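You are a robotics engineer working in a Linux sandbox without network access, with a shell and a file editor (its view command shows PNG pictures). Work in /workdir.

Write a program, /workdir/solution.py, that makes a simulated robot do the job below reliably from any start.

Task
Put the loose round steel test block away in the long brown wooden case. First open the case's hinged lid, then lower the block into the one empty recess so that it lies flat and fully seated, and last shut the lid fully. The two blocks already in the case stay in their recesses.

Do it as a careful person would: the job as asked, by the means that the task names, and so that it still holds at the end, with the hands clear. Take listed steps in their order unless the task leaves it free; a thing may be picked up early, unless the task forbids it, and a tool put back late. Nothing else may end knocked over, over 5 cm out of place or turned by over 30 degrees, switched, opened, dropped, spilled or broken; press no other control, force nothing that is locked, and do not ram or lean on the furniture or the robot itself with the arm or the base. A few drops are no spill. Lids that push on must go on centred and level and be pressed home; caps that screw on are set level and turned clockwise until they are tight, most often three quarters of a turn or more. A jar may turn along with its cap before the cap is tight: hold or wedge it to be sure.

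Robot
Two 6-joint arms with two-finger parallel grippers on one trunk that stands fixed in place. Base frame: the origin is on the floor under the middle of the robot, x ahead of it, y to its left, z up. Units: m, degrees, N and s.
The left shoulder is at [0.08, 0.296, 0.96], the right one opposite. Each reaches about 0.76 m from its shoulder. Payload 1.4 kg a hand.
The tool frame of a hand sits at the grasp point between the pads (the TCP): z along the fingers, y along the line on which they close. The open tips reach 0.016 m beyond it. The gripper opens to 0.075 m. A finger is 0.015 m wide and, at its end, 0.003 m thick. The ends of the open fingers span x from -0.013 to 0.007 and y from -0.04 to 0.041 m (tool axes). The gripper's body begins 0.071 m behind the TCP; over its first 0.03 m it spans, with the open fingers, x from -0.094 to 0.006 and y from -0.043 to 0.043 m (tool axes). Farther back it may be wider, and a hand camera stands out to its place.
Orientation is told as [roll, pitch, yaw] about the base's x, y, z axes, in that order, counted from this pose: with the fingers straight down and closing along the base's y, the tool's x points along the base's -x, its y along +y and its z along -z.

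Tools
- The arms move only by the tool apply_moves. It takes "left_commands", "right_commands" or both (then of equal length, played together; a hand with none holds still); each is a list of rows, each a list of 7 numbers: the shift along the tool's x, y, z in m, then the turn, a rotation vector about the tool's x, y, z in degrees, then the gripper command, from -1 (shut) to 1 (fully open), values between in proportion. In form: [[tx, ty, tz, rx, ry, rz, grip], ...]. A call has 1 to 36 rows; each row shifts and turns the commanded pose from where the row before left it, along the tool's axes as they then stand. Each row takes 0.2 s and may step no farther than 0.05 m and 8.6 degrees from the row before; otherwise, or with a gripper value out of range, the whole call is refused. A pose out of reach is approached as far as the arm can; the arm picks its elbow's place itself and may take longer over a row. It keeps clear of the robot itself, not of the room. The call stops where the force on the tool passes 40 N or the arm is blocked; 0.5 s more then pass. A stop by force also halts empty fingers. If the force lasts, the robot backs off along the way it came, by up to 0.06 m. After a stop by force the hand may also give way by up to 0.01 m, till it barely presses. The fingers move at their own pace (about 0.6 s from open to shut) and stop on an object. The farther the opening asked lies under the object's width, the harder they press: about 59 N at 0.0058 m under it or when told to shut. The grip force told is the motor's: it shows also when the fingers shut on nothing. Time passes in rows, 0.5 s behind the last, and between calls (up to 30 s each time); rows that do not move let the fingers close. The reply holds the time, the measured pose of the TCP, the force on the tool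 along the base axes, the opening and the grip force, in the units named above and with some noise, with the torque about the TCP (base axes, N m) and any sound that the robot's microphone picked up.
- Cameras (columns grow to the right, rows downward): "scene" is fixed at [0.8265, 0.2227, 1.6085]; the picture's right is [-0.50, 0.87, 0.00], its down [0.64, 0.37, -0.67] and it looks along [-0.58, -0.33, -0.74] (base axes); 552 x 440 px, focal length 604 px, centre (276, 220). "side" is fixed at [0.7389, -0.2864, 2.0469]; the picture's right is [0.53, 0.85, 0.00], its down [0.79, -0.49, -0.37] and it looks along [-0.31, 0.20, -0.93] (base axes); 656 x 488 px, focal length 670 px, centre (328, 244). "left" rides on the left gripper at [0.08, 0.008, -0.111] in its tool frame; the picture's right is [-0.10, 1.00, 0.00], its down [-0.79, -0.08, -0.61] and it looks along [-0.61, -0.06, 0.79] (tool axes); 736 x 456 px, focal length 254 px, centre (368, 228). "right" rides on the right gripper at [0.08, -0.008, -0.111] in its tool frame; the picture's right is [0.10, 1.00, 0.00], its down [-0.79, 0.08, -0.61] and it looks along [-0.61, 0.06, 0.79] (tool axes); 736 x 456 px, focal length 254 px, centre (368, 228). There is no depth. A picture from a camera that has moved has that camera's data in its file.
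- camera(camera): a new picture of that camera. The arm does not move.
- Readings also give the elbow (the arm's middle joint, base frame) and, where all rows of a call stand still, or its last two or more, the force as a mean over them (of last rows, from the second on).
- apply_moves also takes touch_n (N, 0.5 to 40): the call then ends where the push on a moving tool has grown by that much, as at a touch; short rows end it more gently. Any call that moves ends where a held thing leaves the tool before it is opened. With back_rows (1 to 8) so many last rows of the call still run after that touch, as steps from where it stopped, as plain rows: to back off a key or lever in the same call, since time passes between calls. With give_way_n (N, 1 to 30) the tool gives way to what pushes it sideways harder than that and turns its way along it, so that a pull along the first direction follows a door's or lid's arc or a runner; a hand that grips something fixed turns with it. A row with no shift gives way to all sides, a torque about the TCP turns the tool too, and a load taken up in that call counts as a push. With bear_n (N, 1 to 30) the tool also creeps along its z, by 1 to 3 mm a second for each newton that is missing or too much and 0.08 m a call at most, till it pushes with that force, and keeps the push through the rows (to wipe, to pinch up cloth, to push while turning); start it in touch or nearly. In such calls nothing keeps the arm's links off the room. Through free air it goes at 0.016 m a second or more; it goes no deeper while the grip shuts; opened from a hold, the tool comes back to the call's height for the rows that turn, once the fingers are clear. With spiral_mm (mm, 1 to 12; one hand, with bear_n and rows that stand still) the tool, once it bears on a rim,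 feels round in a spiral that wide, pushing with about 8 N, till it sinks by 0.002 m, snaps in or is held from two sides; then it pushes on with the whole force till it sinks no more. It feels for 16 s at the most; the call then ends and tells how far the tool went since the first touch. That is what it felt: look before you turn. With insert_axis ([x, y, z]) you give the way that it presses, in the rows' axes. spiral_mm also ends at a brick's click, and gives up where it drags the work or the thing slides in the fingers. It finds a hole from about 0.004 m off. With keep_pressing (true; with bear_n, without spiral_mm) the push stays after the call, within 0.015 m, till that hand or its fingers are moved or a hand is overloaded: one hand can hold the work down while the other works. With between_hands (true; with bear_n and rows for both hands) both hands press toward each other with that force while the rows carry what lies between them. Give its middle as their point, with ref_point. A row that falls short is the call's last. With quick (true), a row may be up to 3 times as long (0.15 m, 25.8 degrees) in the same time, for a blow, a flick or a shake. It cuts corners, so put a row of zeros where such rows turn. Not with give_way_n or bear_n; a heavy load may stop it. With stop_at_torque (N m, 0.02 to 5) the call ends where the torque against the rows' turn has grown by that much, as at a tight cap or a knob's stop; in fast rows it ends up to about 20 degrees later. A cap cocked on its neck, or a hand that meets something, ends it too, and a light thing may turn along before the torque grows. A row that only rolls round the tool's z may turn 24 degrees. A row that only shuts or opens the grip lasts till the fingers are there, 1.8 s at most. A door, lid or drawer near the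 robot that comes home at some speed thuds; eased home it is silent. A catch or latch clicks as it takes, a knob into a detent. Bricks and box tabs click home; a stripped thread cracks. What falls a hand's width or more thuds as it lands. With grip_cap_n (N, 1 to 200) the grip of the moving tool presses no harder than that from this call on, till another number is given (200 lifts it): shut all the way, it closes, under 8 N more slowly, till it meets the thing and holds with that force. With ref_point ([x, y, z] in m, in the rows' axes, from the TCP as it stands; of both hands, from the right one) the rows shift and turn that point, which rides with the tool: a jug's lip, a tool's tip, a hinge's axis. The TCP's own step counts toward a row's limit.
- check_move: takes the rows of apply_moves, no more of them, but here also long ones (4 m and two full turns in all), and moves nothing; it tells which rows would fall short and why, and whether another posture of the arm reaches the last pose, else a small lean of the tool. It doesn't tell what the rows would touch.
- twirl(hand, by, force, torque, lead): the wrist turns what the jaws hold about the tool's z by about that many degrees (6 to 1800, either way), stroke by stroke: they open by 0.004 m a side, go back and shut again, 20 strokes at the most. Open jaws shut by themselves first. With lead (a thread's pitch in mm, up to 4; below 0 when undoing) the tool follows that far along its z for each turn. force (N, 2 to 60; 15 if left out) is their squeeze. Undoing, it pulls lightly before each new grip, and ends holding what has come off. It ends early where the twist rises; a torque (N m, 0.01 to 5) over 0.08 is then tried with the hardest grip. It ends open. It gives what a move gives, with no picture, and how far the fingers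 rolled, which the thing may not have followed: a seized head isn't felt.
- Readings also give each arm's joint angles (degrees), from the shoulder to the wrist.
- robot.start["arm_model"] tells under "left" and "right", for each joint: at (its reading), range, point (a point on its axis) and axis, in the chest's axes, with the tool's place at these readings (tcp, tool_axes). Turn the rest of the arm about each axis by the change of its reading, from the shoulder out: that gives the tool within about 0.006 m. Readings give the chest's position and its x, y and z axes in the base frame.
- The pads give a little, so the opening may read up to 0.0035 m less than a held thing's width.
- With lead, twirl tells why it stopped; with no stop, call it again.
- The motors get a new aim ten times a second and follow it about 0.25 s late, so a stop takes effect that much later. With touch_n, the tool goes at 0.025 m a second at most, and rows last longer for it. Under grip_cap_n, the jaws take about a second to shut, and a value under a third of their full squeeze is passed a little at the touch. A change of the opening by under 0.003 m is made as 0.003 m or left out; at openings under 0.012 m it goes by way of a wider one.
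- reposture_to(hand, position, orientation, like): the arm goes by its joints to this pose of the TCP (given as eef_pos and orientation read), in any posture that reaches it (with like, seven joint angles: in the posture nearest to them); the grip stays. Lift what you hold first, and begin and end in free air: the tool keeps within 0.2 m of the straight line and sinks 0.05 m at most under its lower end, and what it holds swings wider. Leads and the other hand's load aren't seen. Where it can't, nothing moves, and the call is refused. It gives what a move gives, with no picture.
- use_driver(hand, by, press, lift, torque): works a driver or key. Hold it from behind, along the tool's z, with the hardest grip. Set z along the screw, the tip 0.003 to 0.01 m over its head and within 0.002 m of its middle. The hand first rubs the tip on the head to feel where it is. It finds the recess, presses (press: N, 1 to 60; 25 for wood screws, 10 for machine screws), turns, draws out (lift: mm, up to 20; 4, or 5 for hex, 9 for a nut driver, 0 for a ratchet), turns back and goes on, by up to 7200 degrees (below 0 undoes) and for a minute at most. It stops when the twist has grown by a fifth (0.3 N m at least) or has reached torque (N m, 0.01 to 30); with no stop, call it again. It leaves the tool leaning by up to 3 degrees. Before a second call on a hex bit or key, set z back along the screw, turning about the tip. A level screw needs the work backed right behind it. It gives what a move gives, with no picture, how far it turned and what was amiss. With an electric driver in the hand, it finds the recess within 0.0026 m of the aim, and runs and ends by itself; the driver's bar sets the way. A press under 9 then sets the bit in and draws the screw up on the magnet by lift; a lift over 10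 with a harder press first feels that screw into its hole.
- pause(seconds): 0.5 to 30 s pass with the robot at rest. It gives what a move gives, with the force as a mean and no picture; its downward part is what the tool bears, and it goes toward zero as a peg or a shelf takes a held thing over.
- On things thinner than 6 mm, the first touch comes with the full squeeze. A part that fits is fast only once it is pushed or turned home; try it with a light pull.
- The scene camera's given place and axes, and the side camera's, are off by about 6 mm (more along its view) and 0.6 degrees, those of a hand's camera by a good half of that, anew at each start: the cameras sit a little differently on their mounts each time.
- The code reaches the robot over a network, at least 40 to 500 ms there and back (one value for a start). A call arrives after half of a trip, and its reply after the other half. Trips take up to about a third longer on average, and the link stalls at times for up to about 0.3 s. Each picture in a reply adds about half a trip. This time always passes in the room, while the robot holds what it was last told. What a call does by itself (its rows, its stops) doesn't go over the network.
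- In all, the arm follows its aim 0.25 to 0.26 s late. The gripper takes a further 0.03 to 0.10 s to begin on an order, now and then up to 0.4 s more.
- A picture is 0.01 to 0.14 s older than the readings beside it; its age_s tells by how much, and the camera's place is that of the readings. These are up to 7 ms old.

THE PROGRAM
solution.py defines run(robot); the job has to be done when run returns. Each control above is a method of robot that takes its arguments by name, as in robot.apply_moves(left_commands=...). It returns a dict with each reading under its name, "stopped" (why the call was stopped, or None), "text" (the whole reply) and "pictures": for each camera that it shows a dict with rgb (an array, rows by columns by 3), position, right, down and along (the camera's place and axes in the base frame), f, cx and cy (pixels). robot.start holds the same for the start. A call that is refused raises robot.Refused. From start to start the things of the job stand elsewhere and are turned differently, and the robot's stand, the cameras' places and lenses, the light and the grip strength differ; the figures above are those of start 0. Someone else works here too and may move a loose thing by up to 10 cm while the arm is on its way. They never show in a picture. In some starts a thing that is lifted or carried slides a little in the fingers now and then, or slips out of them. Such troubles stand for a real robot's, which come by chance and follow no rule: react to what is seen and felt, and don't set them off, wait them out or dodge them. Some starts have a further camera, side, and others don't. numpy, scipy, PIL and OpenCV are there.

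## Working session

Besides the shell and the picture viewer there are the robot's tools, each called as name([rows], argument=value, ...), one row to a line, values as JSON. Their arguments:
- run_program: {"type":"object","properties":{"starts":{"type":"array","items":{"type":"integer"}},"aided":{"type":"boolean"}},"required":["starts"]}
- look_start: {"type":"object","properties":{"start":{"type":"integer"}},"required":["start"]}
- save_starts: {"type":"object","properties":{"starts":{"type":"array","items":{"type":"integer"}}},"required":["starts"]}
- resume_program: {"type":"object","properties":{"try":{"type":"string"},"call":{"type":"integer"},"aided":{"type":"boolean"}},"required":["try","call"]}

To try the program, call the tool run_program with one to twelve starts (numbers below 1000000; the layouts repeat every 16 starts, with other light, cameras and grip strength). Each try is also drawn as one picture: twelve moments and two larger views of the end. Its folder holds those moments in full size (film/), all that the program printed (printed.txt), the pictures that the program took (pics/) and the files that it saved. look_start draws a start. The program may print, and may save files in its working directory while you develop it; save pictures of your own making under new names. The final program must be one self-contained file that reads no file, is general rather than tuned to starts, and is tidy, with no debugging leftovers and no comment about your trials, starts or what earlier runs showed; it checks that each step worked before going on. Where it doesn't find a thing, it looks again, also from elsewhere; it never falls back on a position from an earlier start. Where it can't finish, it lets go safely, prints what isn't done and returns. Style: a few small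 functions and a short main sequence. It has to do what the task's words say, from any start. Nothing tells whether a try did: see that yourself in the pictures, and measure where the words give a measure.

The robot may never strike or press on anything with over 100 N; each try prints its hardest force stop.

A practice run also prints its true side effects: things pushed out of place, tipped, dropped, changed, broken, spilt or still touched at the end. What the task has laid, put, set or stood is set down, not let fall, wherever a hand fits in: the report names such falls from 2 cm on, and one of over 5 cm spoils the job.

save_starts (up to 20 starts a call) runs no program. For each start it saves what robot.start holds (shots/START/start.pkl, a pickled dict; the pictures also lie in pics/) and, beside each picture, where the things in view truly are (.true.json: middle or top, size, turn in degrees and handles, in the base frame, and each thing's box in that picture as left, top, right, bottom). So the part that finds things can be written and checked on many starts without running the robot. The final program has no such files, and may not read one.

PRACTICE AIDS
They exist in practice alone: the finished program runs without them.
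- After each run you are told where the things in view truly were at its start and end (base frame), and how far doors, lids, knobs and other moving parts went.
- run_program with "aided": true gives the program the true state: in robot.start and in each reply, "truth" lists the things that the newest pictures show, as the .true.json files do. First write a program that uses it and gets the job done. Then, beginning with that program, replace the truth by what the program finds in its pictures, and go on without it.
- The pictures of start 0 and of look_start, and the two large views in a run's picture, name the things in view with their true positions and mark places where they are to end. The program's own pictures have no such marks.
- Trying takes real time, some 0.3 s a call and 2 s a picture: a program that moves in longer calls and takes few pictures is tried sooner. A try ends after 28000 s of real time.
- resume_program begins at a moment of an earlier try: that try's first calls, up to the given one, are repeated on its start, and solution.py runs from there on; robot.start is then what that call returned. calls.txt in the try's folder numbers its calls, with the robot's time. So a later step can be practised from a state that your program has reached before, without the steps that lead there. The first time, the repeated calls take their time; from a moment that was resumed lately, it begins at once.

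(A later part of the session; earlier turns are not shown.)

View /workdir/my/a.png

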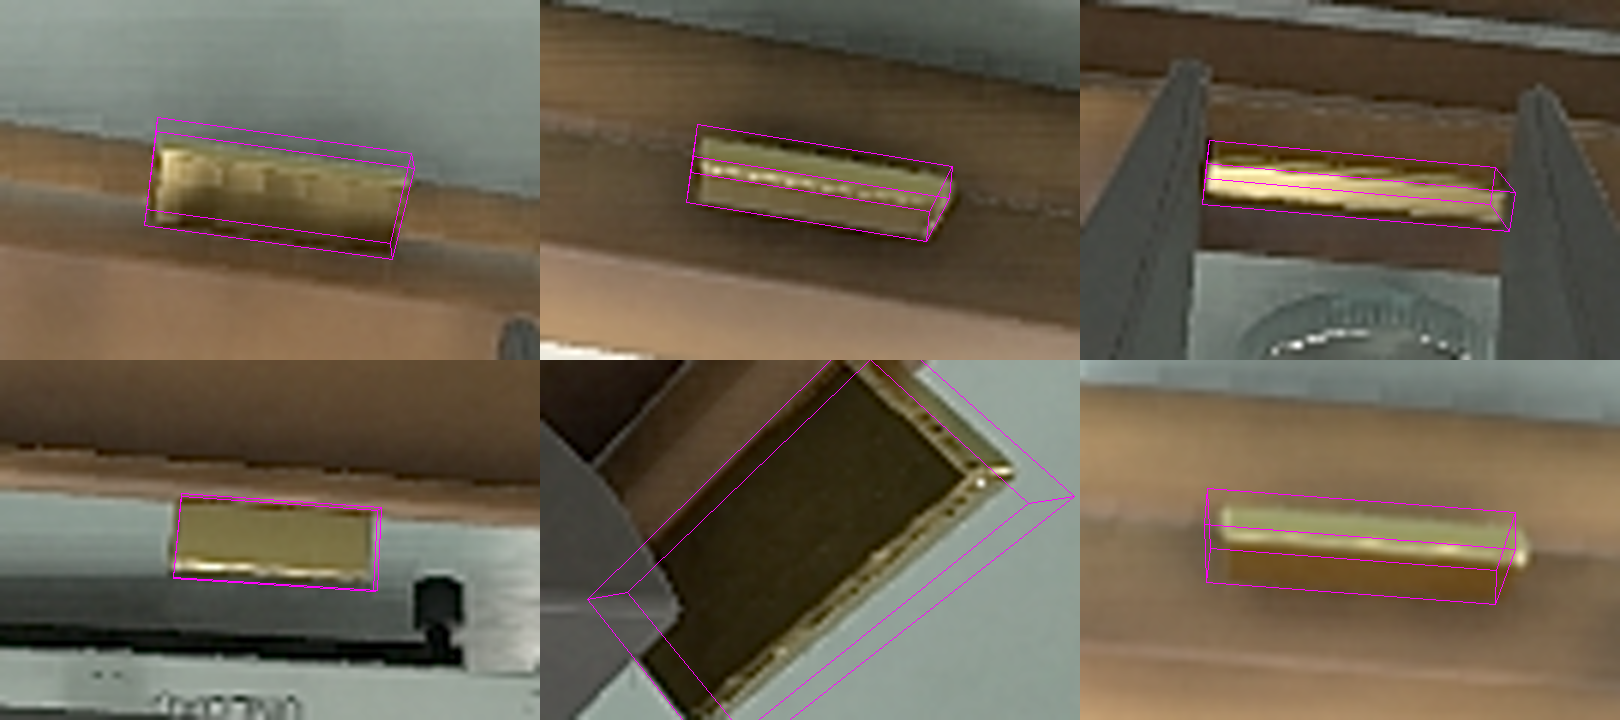

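```bash
cd /workdir; ls; ls dev my runs; cat dev/kin2.py; cat dev/vis.py
```

```text
dev
my
pics
runs
shots
solution.py
start0
dev:
arm.py
base.py
cal.py
e1.py
e2.py
e3.py
e4.py
e5.py
e6.py
fric.py
kin.py
kin2.py
lay.py
reach.py
reach2.py
show.py
t_fit.py
t_tab.py
tips.py
top.py
vis.py

my:
a.png
all_left.png
all_right.png
all_scene.png
all_side.png
zoom.png

runs:
002_start1
003_start7
004_start7
005_start7
006_start2
007_start7
008_start1
008_start8
import numpy as np
from scipy.spatial.transform import Rotation as Rot
UP = np.array([0.0, 0.0, 1.0])
USED = [0, 1, 3, 4, 5, 6]
def unit(v): return v / np.linalg.norm(v, axis=-1, keepdims=True)
def dot(a, b): return np.sum(a * b, axis=-1)
def wrap(a): return (a + 180) % 360 - 180
class Chain:
    def __init__(self, start, side):
        m = start['arm_model'][side]
        axes, origin = np.array(start['chest axes']).T, np.array(start['chest position'])
        self.at = np.array(m['at'])[USED]
        self.low, self.high = np.array(m['range'])[USED].T
        self.point = np.array(m['point'])[USED] @ axes.T + origin
        self.axis = unit(np.array(m['axis'])[USED] @ axes.T)
        self.tcp = axes @ m['tcp'] + origin
        self.R = Rot.from_matrix(axes @ np.array(m['tool_axes']).T).as_matrix()
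        P, A = self.point, self.axis
        wrist = P[5] + A[5] * dot(P[4] - P[5], A[5])
        self.wrist = self.R.T @ (wrist - self.tcp)
        ahead = np.cross(A[1], UP)
        self.shoulder = dot(P[1] - P[0], ahead), P[1][2]
        self.upper, self.fore = np.linalg.norm(P[2] - P[1]), np.linalg.norm(P[3] - P[2])
        self.neck = dot(P[3] - wrist, np.array([A[4], np.cross(A[4], A[1])])) * np.sign(A[4] @ ahead)
        self.sign = np.sign([A[0][2], 1, 1, 1, A[4] @ ahead, -A[5] @ self.R[:, 2]])
        self.zero = self.angles(self.tcp, self.R)[0]
    def angles(self, p, R):
        wrist = p + R @ self.wrist
        ahead = unit((wrist - self.point[0]) * [1, 1, 0])
        across, z = np.cross(UP, ahead), R[..., 2]
        a5 = unit(np.cross(z, across))
        knuckle = wrist + self.neck[0] * a5 + self.neck[1] * np.cross(a5, across)
        shoulder = self.point[0] * [1, 1, 0] + self.shoulder[0] * ahead + self.shoulder[1] * UP
        span = np.linalg.norm(knuckle - shoulder, axis=-1)
        dip = lambda v: np.arctan2(-v[..., 2], dot(v, ahead))
        cos = (span ** 2 + self.upper ** 2 - self.fore ** 2) / (2 * span * self.upper)
        q2 = dip(knuckle - shoulder) - np.arccos(np.clip(cos, -1, 1))
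        elbow = shoulder + self.upper * (np.cos(q2)[..., None] * ahead - np.sin(q2)[..., None] * UP)
        q3 = dip(knuckle - elbow)
        raw = [np.arctan2(ahead[..., 1], ahead[..., 0]), q2, q3 - q2, dip(a5) - q3, np.arcsin(np.clip(dot(z, across), -1, 1)),
               np.arctan2(dot(np.cross(a5, R[..., 0]), z), -dot(a5, R[..., 0]))]
        return np.degrees(np.stack(raw, -1)), (elbow, knuckle, wrist, a5)
    def joints(self, p, R):
        return self.at + self.sign * wrap(self.angles(p, R)[0] - self.zero)
    def pose(self, q):
        R, t = np.eye(3), np.zeros(3)
        for turn, c in zip(Rot.from_rotvec(self.axis * np.radians(q - self.at)[:, None]).as_matrix(), self.point):
            R, t = R @ turn, t + R @ (c - turn @ c)
        return R @ self.tcp + t, R @ self.R
import cv2
import numpy as np
from scipy.spatial.transform import Rotation as Rot
from kin2 import *
TABLE = 0.8
HALF_L, HALF_W, RIM, LID_TOP = 0.125, 0.048, 0.016, 0.0325
HINGE = np.array([0.0, 0.049, 0.016])
BEVEL = 0.0025
LABEL = [0.06, 0.015]
def turn(x=0.0, y=0.0, z=0.0): return Rot.from_euler('xyz', [x, y, z], degrees=True).as_matrix()
def frame(R, p):
    T = np.eye(4); T[:3, :3], T[:3, 3] = R, p
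    return T
def apply(T, pts): return np.asarray(pts) @ T[:3, :3].T + T[:3, 3]
def lid_frame(angle):
    R = turn(x=-angle)
    return frame(R, HINGE - R @ HINGE)
def project(pic, pts):
    d = (np.asarray(pts) - pic['position']) @ np.array([pic['right'], pic['down'], pic['along']]).T
    return pic['f'] * d[..., :2] / np.maximum(d[..., 2:], 1e-3) + [pic['cx'] - 0.5, pic['cy'] - 0.5]
def sample(image, px):
    flat = np.float32(px).reshape(-1, px.shape[-2], 2)
    out = cv2.remap(image, flat, None, cv2.INTER_LINEAR, borderMode=cv2.BORDER_CONSTANT, borderValue=(np.nan,) * 4)
    return out.reshape(px.shape[:-1] + image.shape[2:])
def outline(T, low, high, eye, bevel=BEVEL):
    """Points on a box's silhouette: place, direction of the edge, outward direction."""
    mid, half = np.add(low, high) / 2, np.subtract(high, low) / 2 - bevel
    e = apply(np.linalg.inv(T), eye) - mid
    out = []
    for a, b, c in ((0, 1, 2), (1, 2, 0), (2, 0, 1)):
        for sb, sc in ((1, 1), (1, -1), (-1, 1), (-1, -1)):
            if half[a] < 0.003 or (sb * e[b] > half[b]) == (sc * e[c] > half[c]): continue
            corner, along = np.zeros(3), np.eye(3)[a]
            corner[[b, c]] = sb * half[b], sc * half[c]
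            normal = unit(np.cross(along, e - corner))
            normal *= np.sign(normal @ corner)
            for s in np.linspace(-1, 1, int(half[a] / 0.002) + 2) * (half[a] - 0.002):
                out.append([apply(T, mid + corner + s * along + bevel * normal), T[:3, :3] @ along, T[:3, :3] @ normal])
    return np.array(out)
def hides(T, low, high, eye, pts):
    inv = np.linalg.inv(T); e = apply(inv, eye); d = apply(inv, pts) - e
    a, b = (low - e) / d, (high - e) / d
    return np.minimum(a, b).max(1) < np.maximum(a, b).min(1)
def case_edges(eye, angle):
    low, high = np.array([-HALF_L, -HALF_W, 0]), np.array([HALF_L, HALF_W, LID_TOP])
    lid = lid_frame(angle)
    if angle < 1:
        edges = [outline(np.eye(4), low, high, eye)]
    else:
        boxes = [(np.eye(4), low, np.array([HALF_L, HALF_W, RIM])), (lid, low + [0, 0, RIM], high)]
        edges = []
        for box, (T, lo, hi) in zip(boxes, boxes[::-1]):
            E = outline(*box, eye)
            edges.append(E[~hides(T, lo - 0.003, hi + 0.003, eye, E[:, 0])])
    if apply(np.linalg.inv(lid), eye)[2] > LID_TOP + 0.03:
        edges.append(outline(lid, [-LABEL[0], -LABEL[1], LID_TOP - 1e-5], [*LABEL, LID_TOP], eye, 0) * [[1], [1], [-1]])
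    return np.concatenate(edges)
def edge_pixels(pic, T, E):
    px = project(pic, apply(T, E[:, 0]))
    t = unit(project(pic, apply(T, E[:, 0] + 1e-3 * E[:, 1])) - px)
    n = t[:, ::-1] * [1, -1]
    return px, n * np.sign(dot(n, project(pic, apply(T, E[:, 0] + 1e-3 * E[:, 2])) - px))[:, None]
def nudge(T, d, about):
    R = Rot.from_rotvec(d[3:]).as_matrix()
    return frame(R, about - R @ about + d[:3]) @ T
def woodness(rgb):
    r, g, b = cv2.GaussianBlur(np.float32(rgb), (0, 0), 0.8).transpose(2, 0, 1)
    return np.minimum(r - g, 2 * (g - b)) if 0 else r - g
def fit_case(pic, T0, angle, about, slack, dbg=None):
    wood = woodness(pic['rgb'])
    grey = cv2.GaussianBlur(np.float32(pic['rgb'][..., 1]), (0, 0), 0.8)
    light = np.percentile(grey, 70)
    E = case_edges(apply(np.linalg.inv(T0), pic['position']), angle)
    px, n = edge_pixels(pic, T0, E)
    soft = np.clip(cv2.GaussianBlur(wood, (0, 0), 1.5), -5, 15)
    reach = np.arange(-36, 37, 3.0)
    shifts = np.stack(np.meshgrid(reach, reach), -1).reshape(-1, 1, 2)
    score = np.nansum(sample(soft, px + shifts - 4 * n) - sample(soft, px + shifts + 4 * n), 1)
    sx, sy = shifts[score.argmax(), 0] / pic['f']
    T = nudge(T0, np.r_[0, 0, 0, sx * pic['down'] - sy * pic['right']], pic['position'])
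    for width in (16, 12, 8, 5, 4, 3, 3):
        E = case_edges(apply(np.linalg.inv(T), pic['position']), angle)
        px, n = edge_pixels(pic, T, E)
        steps = np.arange(-width - 1, width + 1.1, 0.5)
        profile = sample(wood, px[:, None] + steps[:, None] * n[:, None])
        drop = np.nan_to_num(profile[:, :-4] - profile[:, 4:])
        best = (drop * np.exp(-0.5 * (steps[2:-2] / width) ** 2)).argmax(1)
        near = np.maximum(drop - 0.6 * drop[np.arange(len(E)), best][:, None], 0) * (np.abs(np.arange(drop.shape[1]) - best[:, None]) <= 4)
        off = near @ steps[2:-2] / (near.sum(1) + 1e-9)
        found = px + off[:, None] * n
        good = (drop[np.arange(len(E)), best] > 8) & (sample(grey, (found + 3 * n)[None])[0] > 0.4 * light) & (sample(wood, (found - 2.5 * n)[None])[0] > 3)
        for _ in range(3):
            px = project(pic, apply(T, E[:, 0]))
            miss = dot(found - px, n)
            J = np.stack([dot(project(pic, apply(nudge(T, 1e-4 * d, about), E[:, 0])) - px, n) / 1e-4 for d in np.eye(6)], 1)
            scale = width / 5
            w = good / (1 + (miss / scale) ** 2) ** 2 / (3 * scale) ** 2
            D = T @ np.linalg.inv(T0)
            gone = np.r_[apply(D, about) - about, Rot.from_matrix(D[:3, :3]).as_rotvec()]
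            H = J.T @ (J * w[:, None]) + np.diag(slack ** -2.0)
            T = nudge(T, np.linalg.solve(H, J.T @ (w * miss) - gone / slack ** 2), about)
    inl = good & (np.abs(miss) < 1.2)
    if dbg is not None: dbg.update(px=px, found=found, good=good, inl=inl, miss=miss, E=E, sd=np.sqrt(np.diag(np.linalg.inv(H))))
    return T, inl.sum() / len(E)
```

```bash
cd /workdir; cat dev/base.py dev/arm.py dev/lay.py dev/show.py dev/tips.py; cat shots/0/pics/000_scene.true.json | head -80
```

```text
import pickle
import numpy as np
from scipy.spatial.transform import Rotation as Rot

DOWN = np.diag([-1.0, 1.0, -1.0])
LOG = []
def rotv(v): return Rot.from_rotvec(np.radians(v)).as_matrix()
def rpy(o): return Rot.from_euler('xyz', o, degrees=True).as_matrix() @ DOWN
def log(tag, r):
    LOG.append((tag, r))
def dump():
    pickle.dump(LOG, open('log.pkl', 'wb'))
def pose(r, h): return np.array(r[h + '_eef_pos']), rpy(r[h + '_orientation'])
def rows_between(p0, R0, p1, R1, grip, step=0.03, turn=7.0):
    rv = Rot.from_matrix(R0.T @ R1).as_rotvec(degrees=True)
    n = int(max(1, np.ceil(np.linalg.norm(p1 - p0) / step), np.ceil(np.linalg.norm(rv) / turn)))
    rows = []
    for i in range(n):
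        Ri = R0 @ rotv(rv * i / n)
        rows.append([*(Ri.T @ (p1 - p0) / n), *(rv / n), grip])
    return [[float(x) for x in r] for r in rows]
def thing(r, name):
    t = r['truth']
    t = t['things'] if isinstance(t, dict) else t
    return [o for o in t if o['name'] == name][0]
def tool(th, al, roll=0): return rotv([0,0,th]) @ rotv([0,-al,0]) @ DOWN @ rotv([0,0,roll])
class Arm:
    def __init__(self, robot, hand):
        self.robot, self.hand = robot, hand
        self.kin = Kin(robot.start, hand)
        self.r = robot.start
        self.p, self.R = pose(self.r, hand)
        self.grip = 1.0
    def q(self): return np.array(self.r[self.hand + '_joint angles'])[USED]
    def solve(self, p, R):
        k = self.kin
        h = np.degrees(np.arctan2(p[1]-k.point[0][1], p[0]-k.point[0][0]))
        best = None
        for j6 in (0, 90, -90):
            q = k.ik(p, R, [h*k.axis[0][2], 50, 80, 40, 90, j6])
            if q is not None:
                q[5] = (q[5]+180) % 360 - 180
                if k.margin(q) > 0: return q
        raise RuntimeError('no ik %s %s' % (p, q))
    def run(self, poses, tag='', step=0.03, turn=7.0, **k):
        rows = []; p, R = self.p, self.R
        for p1, R1 in poses:
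            rows += rows_between(p, R, p1, R1, self.grip, step, turn); p, R = p1, R1
        for i in range(0, len(rows), 36):
            self.r = self.robot.apply_moves(**{self.hand + '_commands': rows[i:i+36]}, **k)
            extra = [l for l in self.r['text'].split('\n') if not l.startswith(('time', 'left_', 'right_', 'chest')) and 'joints allow' not in l]
            if extra or self.r['stopped']: print('   !!', self.r['stopped'], extra)
        self.p, self.R = p, R
        pm, Rm = pose(self.r, self.hand)
        print(tag, self.r['time'], 'err', np.round((pm - p) * 1000, 1), np.round(Rot.from_matrix(Rm @ R.T).as_rotvec(degrees=True), 1), self.r[self.hand + '_ft_force'], self.r[self.hand + '_grip_width'], self.r[self.hand + '_grasp_force'])
        self.r["cmd"] = (self.hand, p, R); log(tag, self.r)
        return self.r
    def line(self, p, R=None, tag='', **k): return self.run([(np.array(p, float), self.R if R is None else R)], tag, **k)
    def joint(self, p, R, tag=''):
        q0 = self.kin.ik(self.p, self.R, self.q()); q1 = self.solve(np.array(p, float), R)
        n = int(np.abs(q1 - q0).max() / 5) + 1
        return self.run([self.kin.fk(q0 + (q1 - q0) * i / n)[:2] for i in range(1, n + 1)], tag, step=0.045, turn=8.4)
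    def set_grip(self, g, **k):
        self.grip = g
        return self.run([(self.p, self.R)], 'grip', **k)
    def snap(self, *cams):
        for c in cams or (self.hand,):
            r = self.robot.camera(camera=c); r['reading'] = self.r; log('cam_' + c, r)
        return r
    def settle(self, p, R=None, tol=0.0015, n=6, tag='settle'):
        R = self.R if R is None else R
        for i in range(n):
            pm, Rm = pose(self.r, self.hand)
            e = p - pm
            if np.linalg.norm(e) < tol: break
            self.line(self.p + 0.8 * e, R, tag='  %s %s' % (tag, np.round(e * 1000, 1)), step=0.01)
        print('  settled', np.round((pose(self.r, self.hand)[0] - p) * 1000, 1))
import pickle, json, glob, numpy as np
def load(s):
    d = pickle.load(open(f'/workdir/shots/{s}/start.pkl', 'rb'))
    T = {}
    for f in glob.glob(f'/workdir/shots/{s}/pics/*.true.json'):
        for o in json.load(open(f))['things']: T[o['name']] = o
    return d, T
import pickle, sys, cv2, numpy as np
from base import *
def project(pic, P):
    d = np.asarray(P, float) - pic['position']
    z = d @ pic['along']
    return np.stack([pic['cx'] + pic['f'] * (d @ pic['right']) / z, pic['cy'] + pic['f'] * (d @ pic['down']) / z], -1)
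def pics(run):
    L = pickle.load(open(f'/workdir/runs/{run}/log.pkl', 'rb'))
    return [(t[4:], r['pictures'][t[4:]], r) for t, r in L if t.startswith('cam_')]
def montage(ims, cols, name, scale=1):
    ims = [cv2.resize(i, None, fx=scale, fy=scale, interpolation=cv2.INTER_CUBIC if scale>1 else cv2.INTER_AREA) if scale != 1 else i for i in ims]
    H = max(i.shape[0] for i in ims); W = max(i.shape[1] for i in ims)
    M = np.zeros((H * ((len(ims) + cols - 1) // cols), W * cols, 3), np.uint8)
    for n, i in enumerate(ims): M[n // cols * H:][:i.shape[0], n % cols * W:][:, :i.shape[1]] = i
    cv2.imwrite('/workdir/my/' + name, M[..., ::-1])
from show import *
from lay import load
np.set_printoptions(suppress=True, linewidth=200, precision=2)
def tip_px(rgb, guess, inward):
    k, r = 4, 22
    x0, y0 = int(guess[0]) - r, int(guess[1]) - r
    g = cv2.resize(rgb[y0:y0 + 2 * r + 14, x0:x0 + 2 * r].astype(np.float32).mean(2), None, fx=k, fy=k, interpolation=cv2.INTER_CUBIC)
    dark, light = np.percentile(g[-8 * k:], 15), np.percentile(g[:(r-8) * k], 10)
    m = np.uint8(g < (dark + light) / 2)
    n, lab, st, _ = cv2.connectedComponentsWithStats(m)
    if n < 2: return None
    ys, xs = np.nonzero(lab == 1 + st[1:, 4].argmax())
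    top = ys.min(); sel = (ys >= top + 2 * k) & (ys < top + 5 * k)
    return np.array([x0 + (xs[sel].mean() + .5) / k, y0 + top / k]), light / dark
if __name__ == '__main__':
  for side in ('right', 'left'):
    out = []; ims = []
    for s in range(16):
        d, T = load(s); p = d['pictures'][side]; P, R = pose(d, side)
        w = d[side + '_grip_width']
        G = project(p, [P + R @ [0.006, sg * (w / 2 + 0.0015), 0.016] for sg in (-1, 1)])
        a, b = [tip_px(p['rgb'], g, 0) for g in G]
        if s < 16 and side=='right': print(s, R.T @ (p['position'] - P) * 1000, w, a[0] - G[0], b[0] - G[1], round(a[1], 1), round(b[1], 1))
        if min(a[1], b[1]) > 1.6: out.append(np.r_[a[0] - G[0], b[0] - G[1]])
    print(side, len(out), G.ravel(), np.mean(out, 0), np.std(out, 0))
{"time_s": 0.0, "things": [{"name": "block case lid", "centre": [0.433, -0.206, 0.828], "handles": [[0.428, -0.261, 0.822]], "moves": "turns", "axis": [-1.0, 0.1, 0.0], "pivot": [0.438, -0.157, 0.816], "now": -0.0, "shut_open": [0.0, 105.0], "box": [81, 228, 238, 370]}, {"name": "middle range test block", "centre": [0.406, 0.053, 0.806], "size": [0.064, 0.064, 0.012], "yaw": -10.0, "tilt": 0, "foot_top_z": [0.8, 0.812], "box": [298, 340, 342, 383]}, {"name": "block case", "top": [0.433, -0.206, 0.807], "size": [0.236, 0.082], "yaw": -6.0}, {"name": "load lever", "centre": [0.466, 0.261, 0.942], "handles": [[0.427, 0.255, 1.009]], "moves": "turns", "axis": [0.0, 1.0, 0.0], "pivot": [0.49, 0.285, 0.9], "now": -0.0, "shut_open": [0.0, 60.0], "box": [454, 348, 504, 440]}, {"name": "handwheel", "centre": [0.425, 0.4, 1.009], "handles": [[0.339, 0.4, 1.05]], "moves": "turns", "axis": [0.0, 0.0, -1.0], "pivot": [0.428, 0.4, 1.0], "now": -0.0, "shut_open": [-1350.0, 1560.0], "box": [531, 363, 552, 425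]}, {"name": "anvil", "centre": [0.428, 0.4, 1.129], "moves": "slides", "axis": [0.0, 0.0, 1.0], "now": -0.0, "shut_open": [-0.03, 0.035]}, {"name": "test block case", "centre": [0.433, -0.206, 0.808], "size": [0.25, 0.096, 0.016], "yaw": -6.0, "tilt": 0, "foot_top_z": [0.8, 0.816], "box": [84, 260, 238, 376]}, {"name": "load dial", "centre": [0.45, 0.272, 1.41], "handles": [[0.45, 0.269, 1.41]], "moves": "turns", "axis": [0.0, 1.0, 0.0], "pivot": [0.45, 0.285, 1.41], "now": 60.0, "shut_open": [-60.0, 60.0]}]}
```

View /workdir/my/all_scene.png

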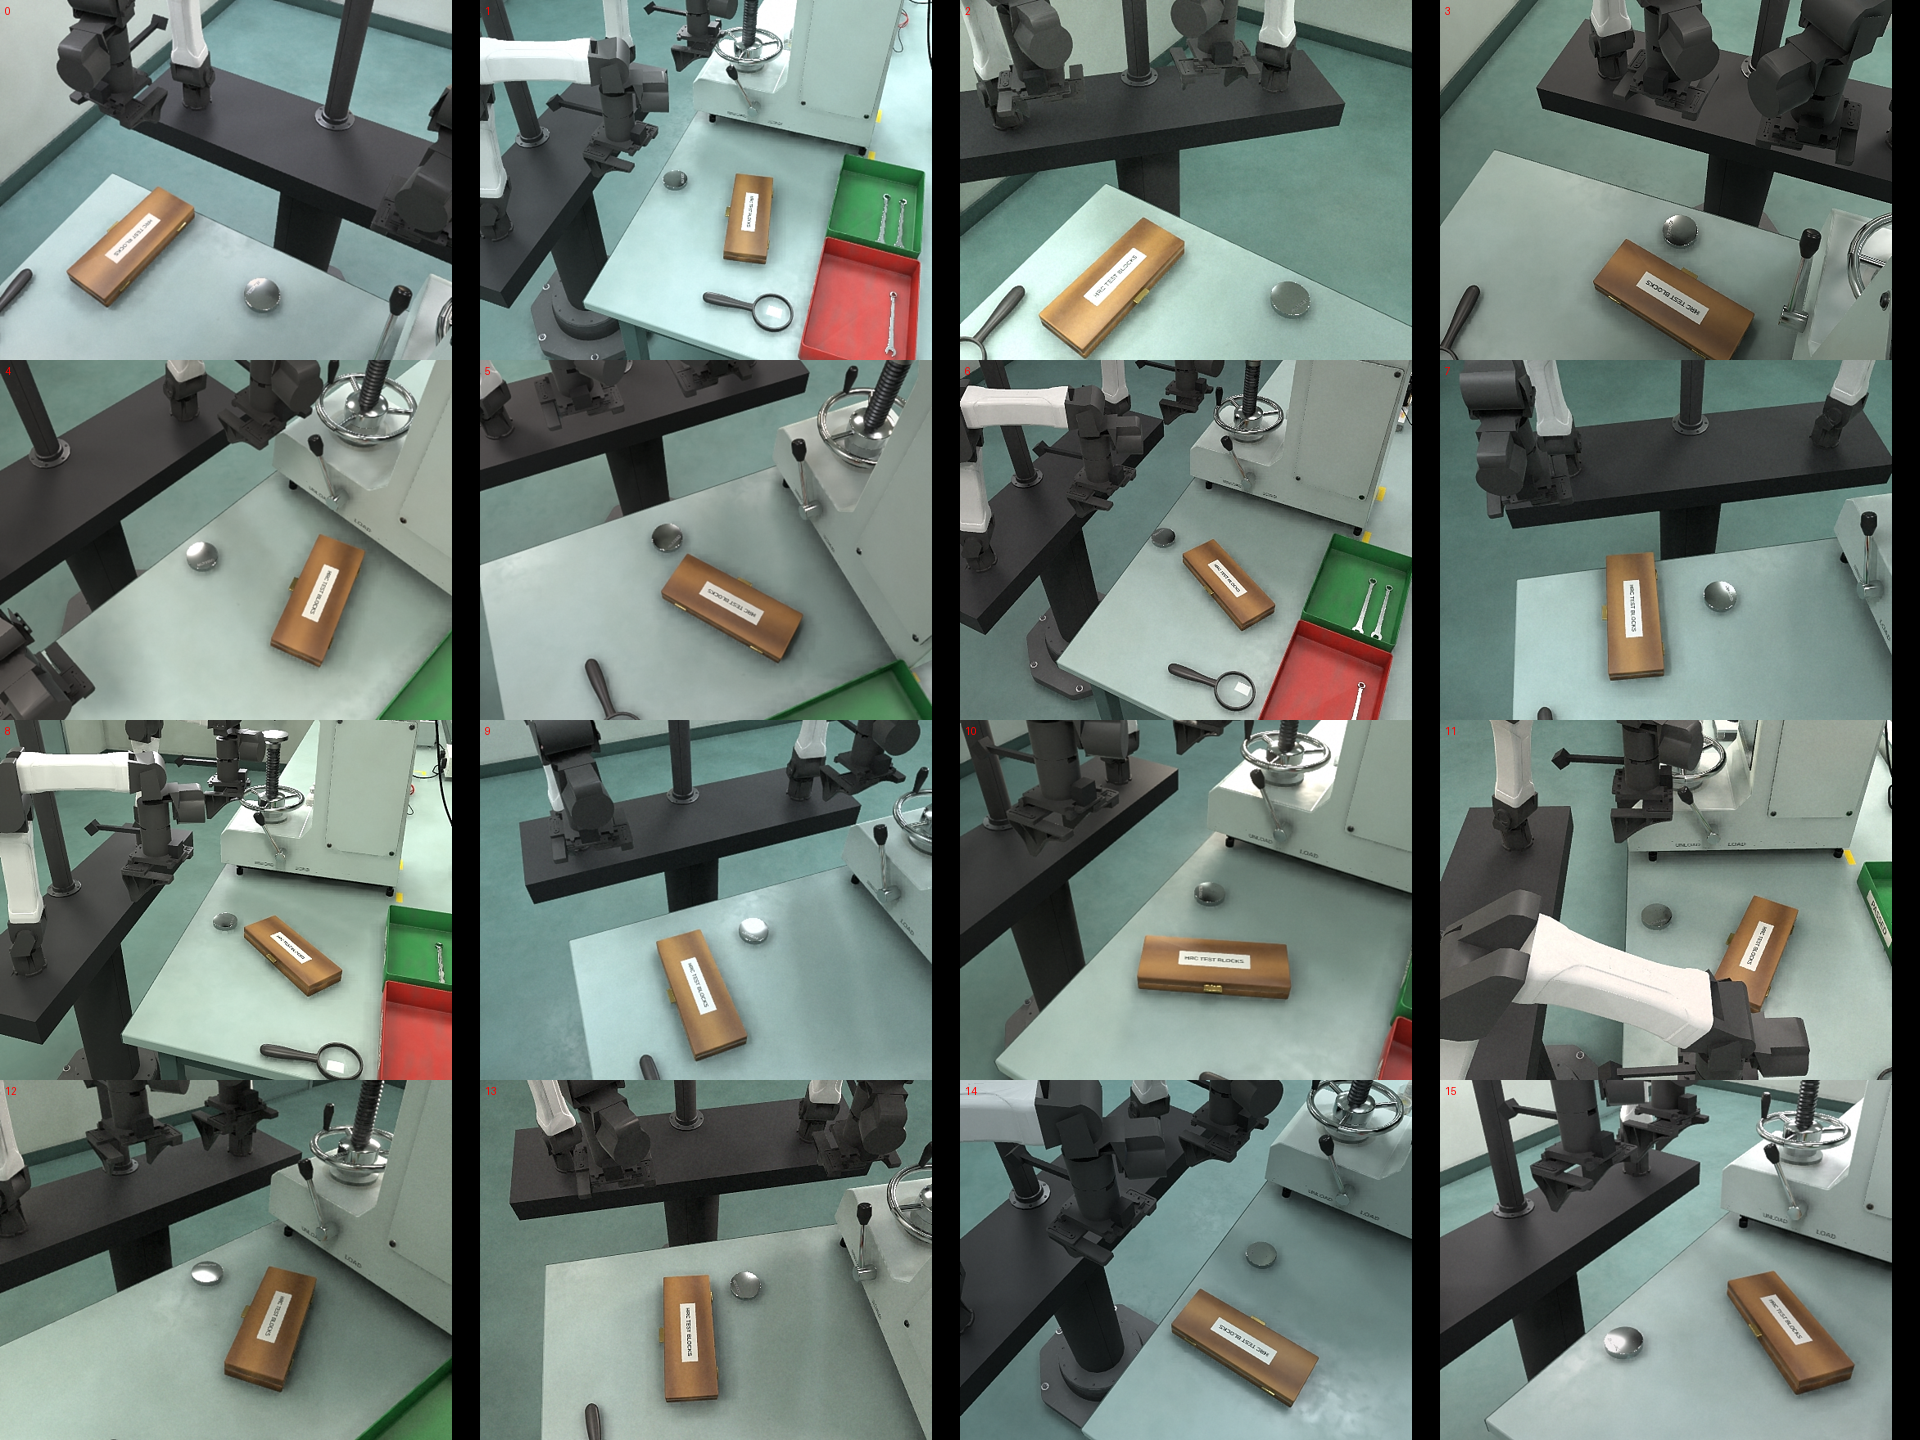

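View /workdir/my/all_side.png

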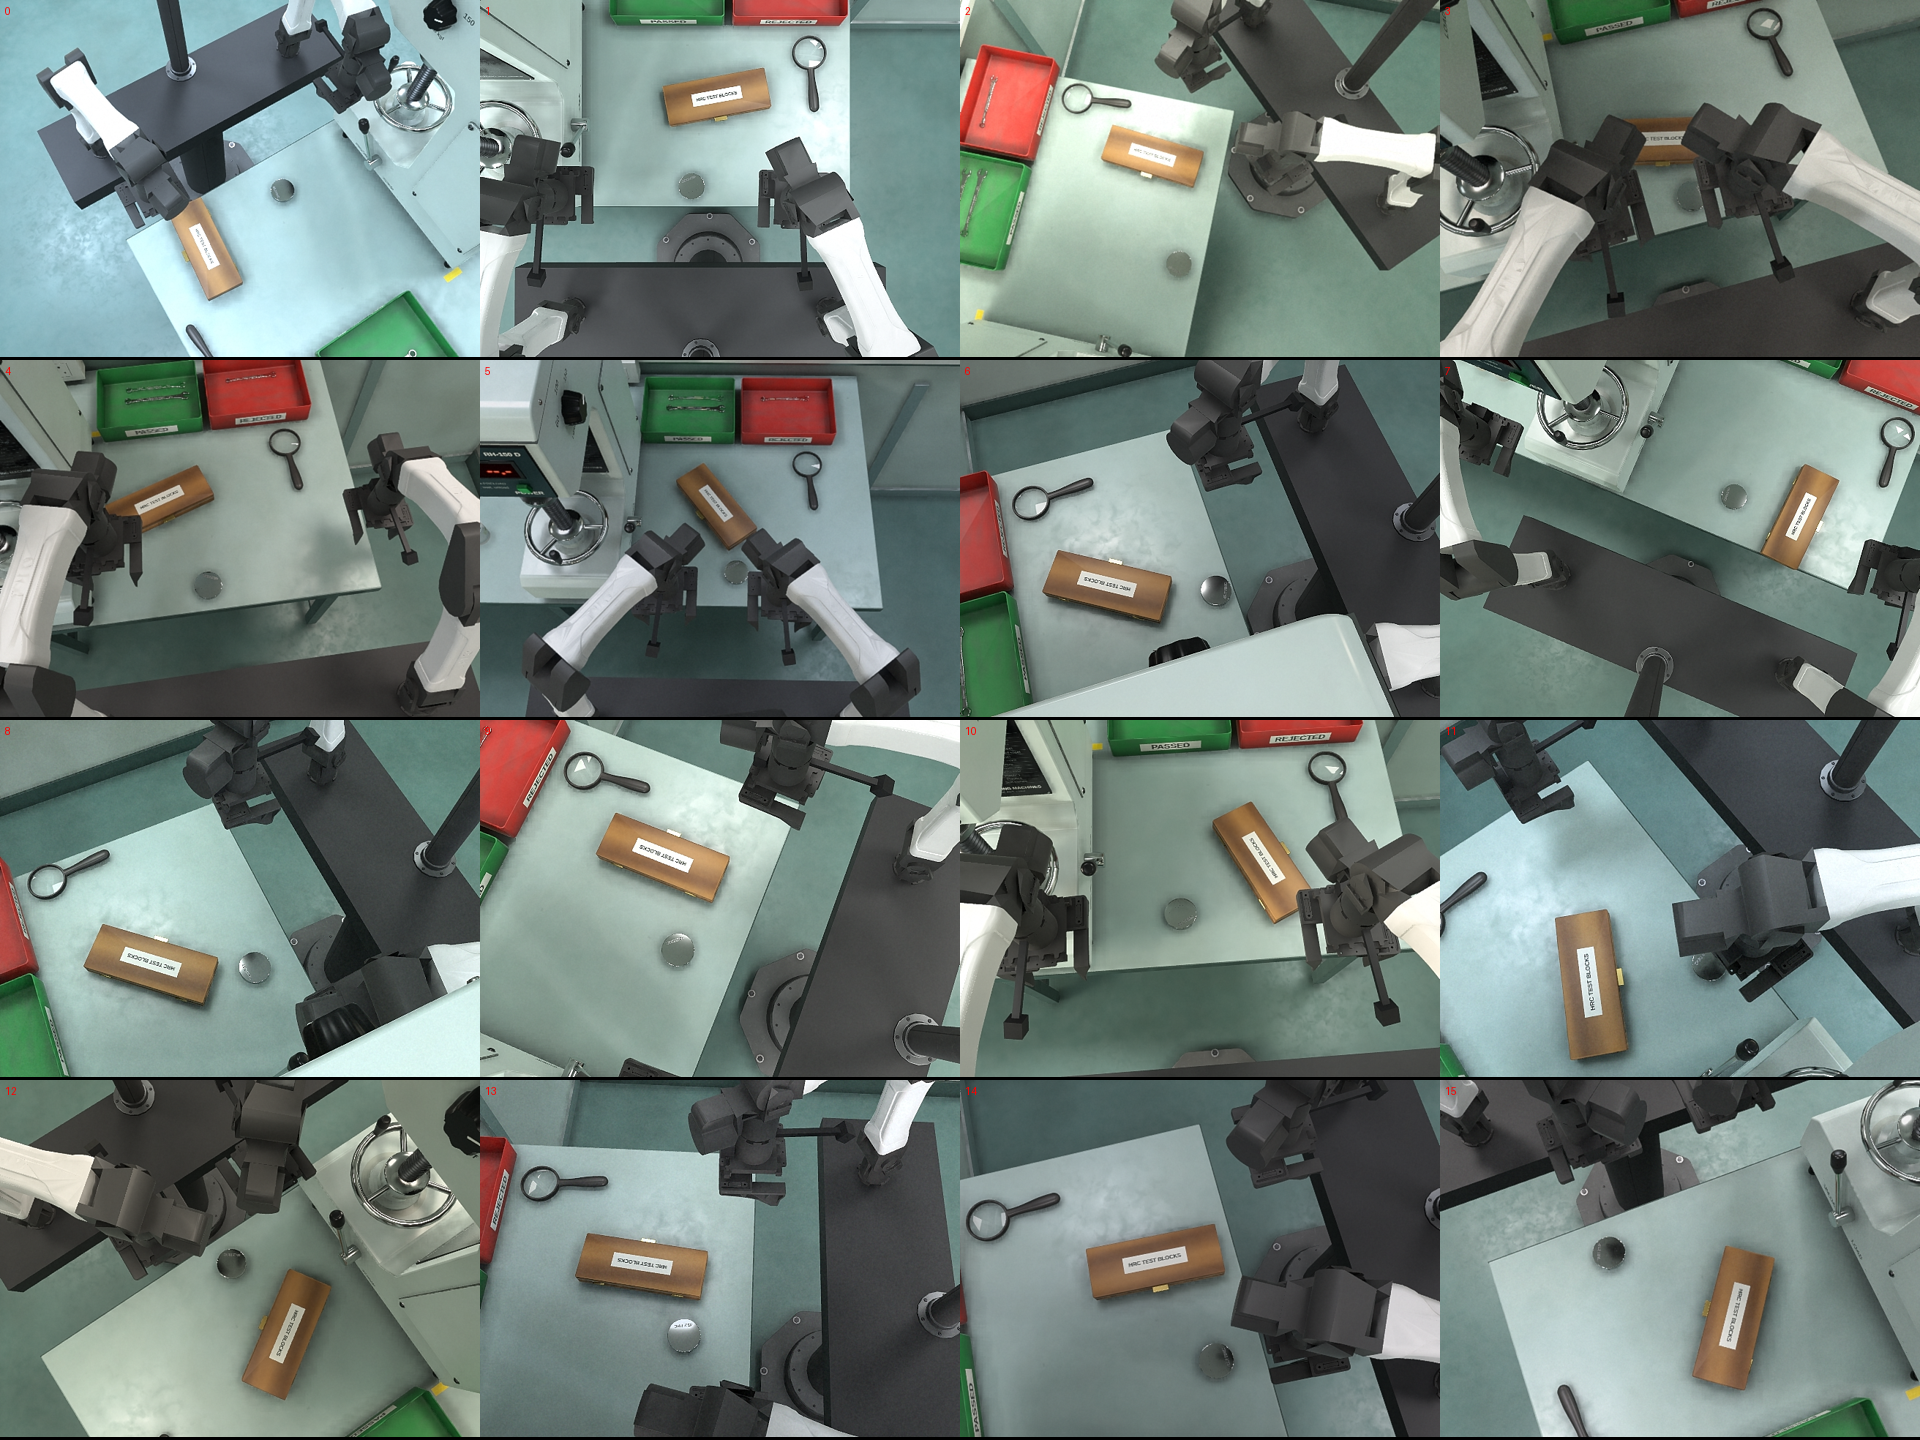

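```bash
cd /workdir; cat dev/e5.py dev/e6.py; cat runs/007_start7/printed.txt | head -60; ls runs/007_start7
```

```text
def run(robot):
    print([k for k in robot.start if not k.startswith(('left','right'))])
    r = robot.camera(camera='scene'); print(thing(r, 'block case lid')['now'])
    r = robot.apply_moves(right_commands=[[0,0,0,0,0,0,0.3]]); print([l for l in r['text'].split('\n') if not l.startswith(('left','right_','chest'))], [k for k in r if not k.startswith(('left','right'))])
    for i in range(3):
        r = robot.camera(camera='scene'); print(thing(r, 'block case lid')['now'])
        robot.pause(seconds=2)
def run(robot):
    r = robot.start; log('start', r)
    c = thing(r, 'test block case')
    C = np.array([*c['centre'][:2], 0.8]); yaw = c['yaw']
    Rc = rotv([0, 0, yaw]); u, v = Rc[:, 0], Rc[:, 1]
    a = Arm(robot, 'right'); rng = np.random.default_rng(int(abs(yaw)))
    try:
        tab = C - 0.055 * v + [0, 0, 0.022]
        for dth, al, P in [(0, 30, tab + [0, 0, 0.08] - 0.02 * v), (-15, 45, tab + [0, 0, 0.11]), (15, 60, tab + [0, 0, 0.13] + 0.04 * v), (0, 35, tab + [0, 0, 0.045])]:
            a.joint(P, tool(yaw + 90 + dth, al), 'big'); a.snap()
            for i in range(10):
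                a.line(P + rng.normal(size=3) * [0.008, 0.008, 0.007], tag='small', step=rng.choice([0.004, 0.03]))
                if i % 4 == 1: a.snap()
            a.line(a.p, tag='still'); a.line(a.p, tag='still')
    finally:
        dump()
['stopped', 'text', 'time', 'chest position', 'chest axes', 'truth', 'pictures', 'arm_model']
54.8
['time: 20.6', "right joints allow a turn about the tool's z of: [200.0, -40.0]", 'heard: thud'] ['stopped', 'text', 'time', 'chest position', 'chest axes', 'heard', 'truth', 'pictures']
-0.0
-0.0
-0.0
calls.txt
film
film.png
pics
printed.txt
solution.py
```

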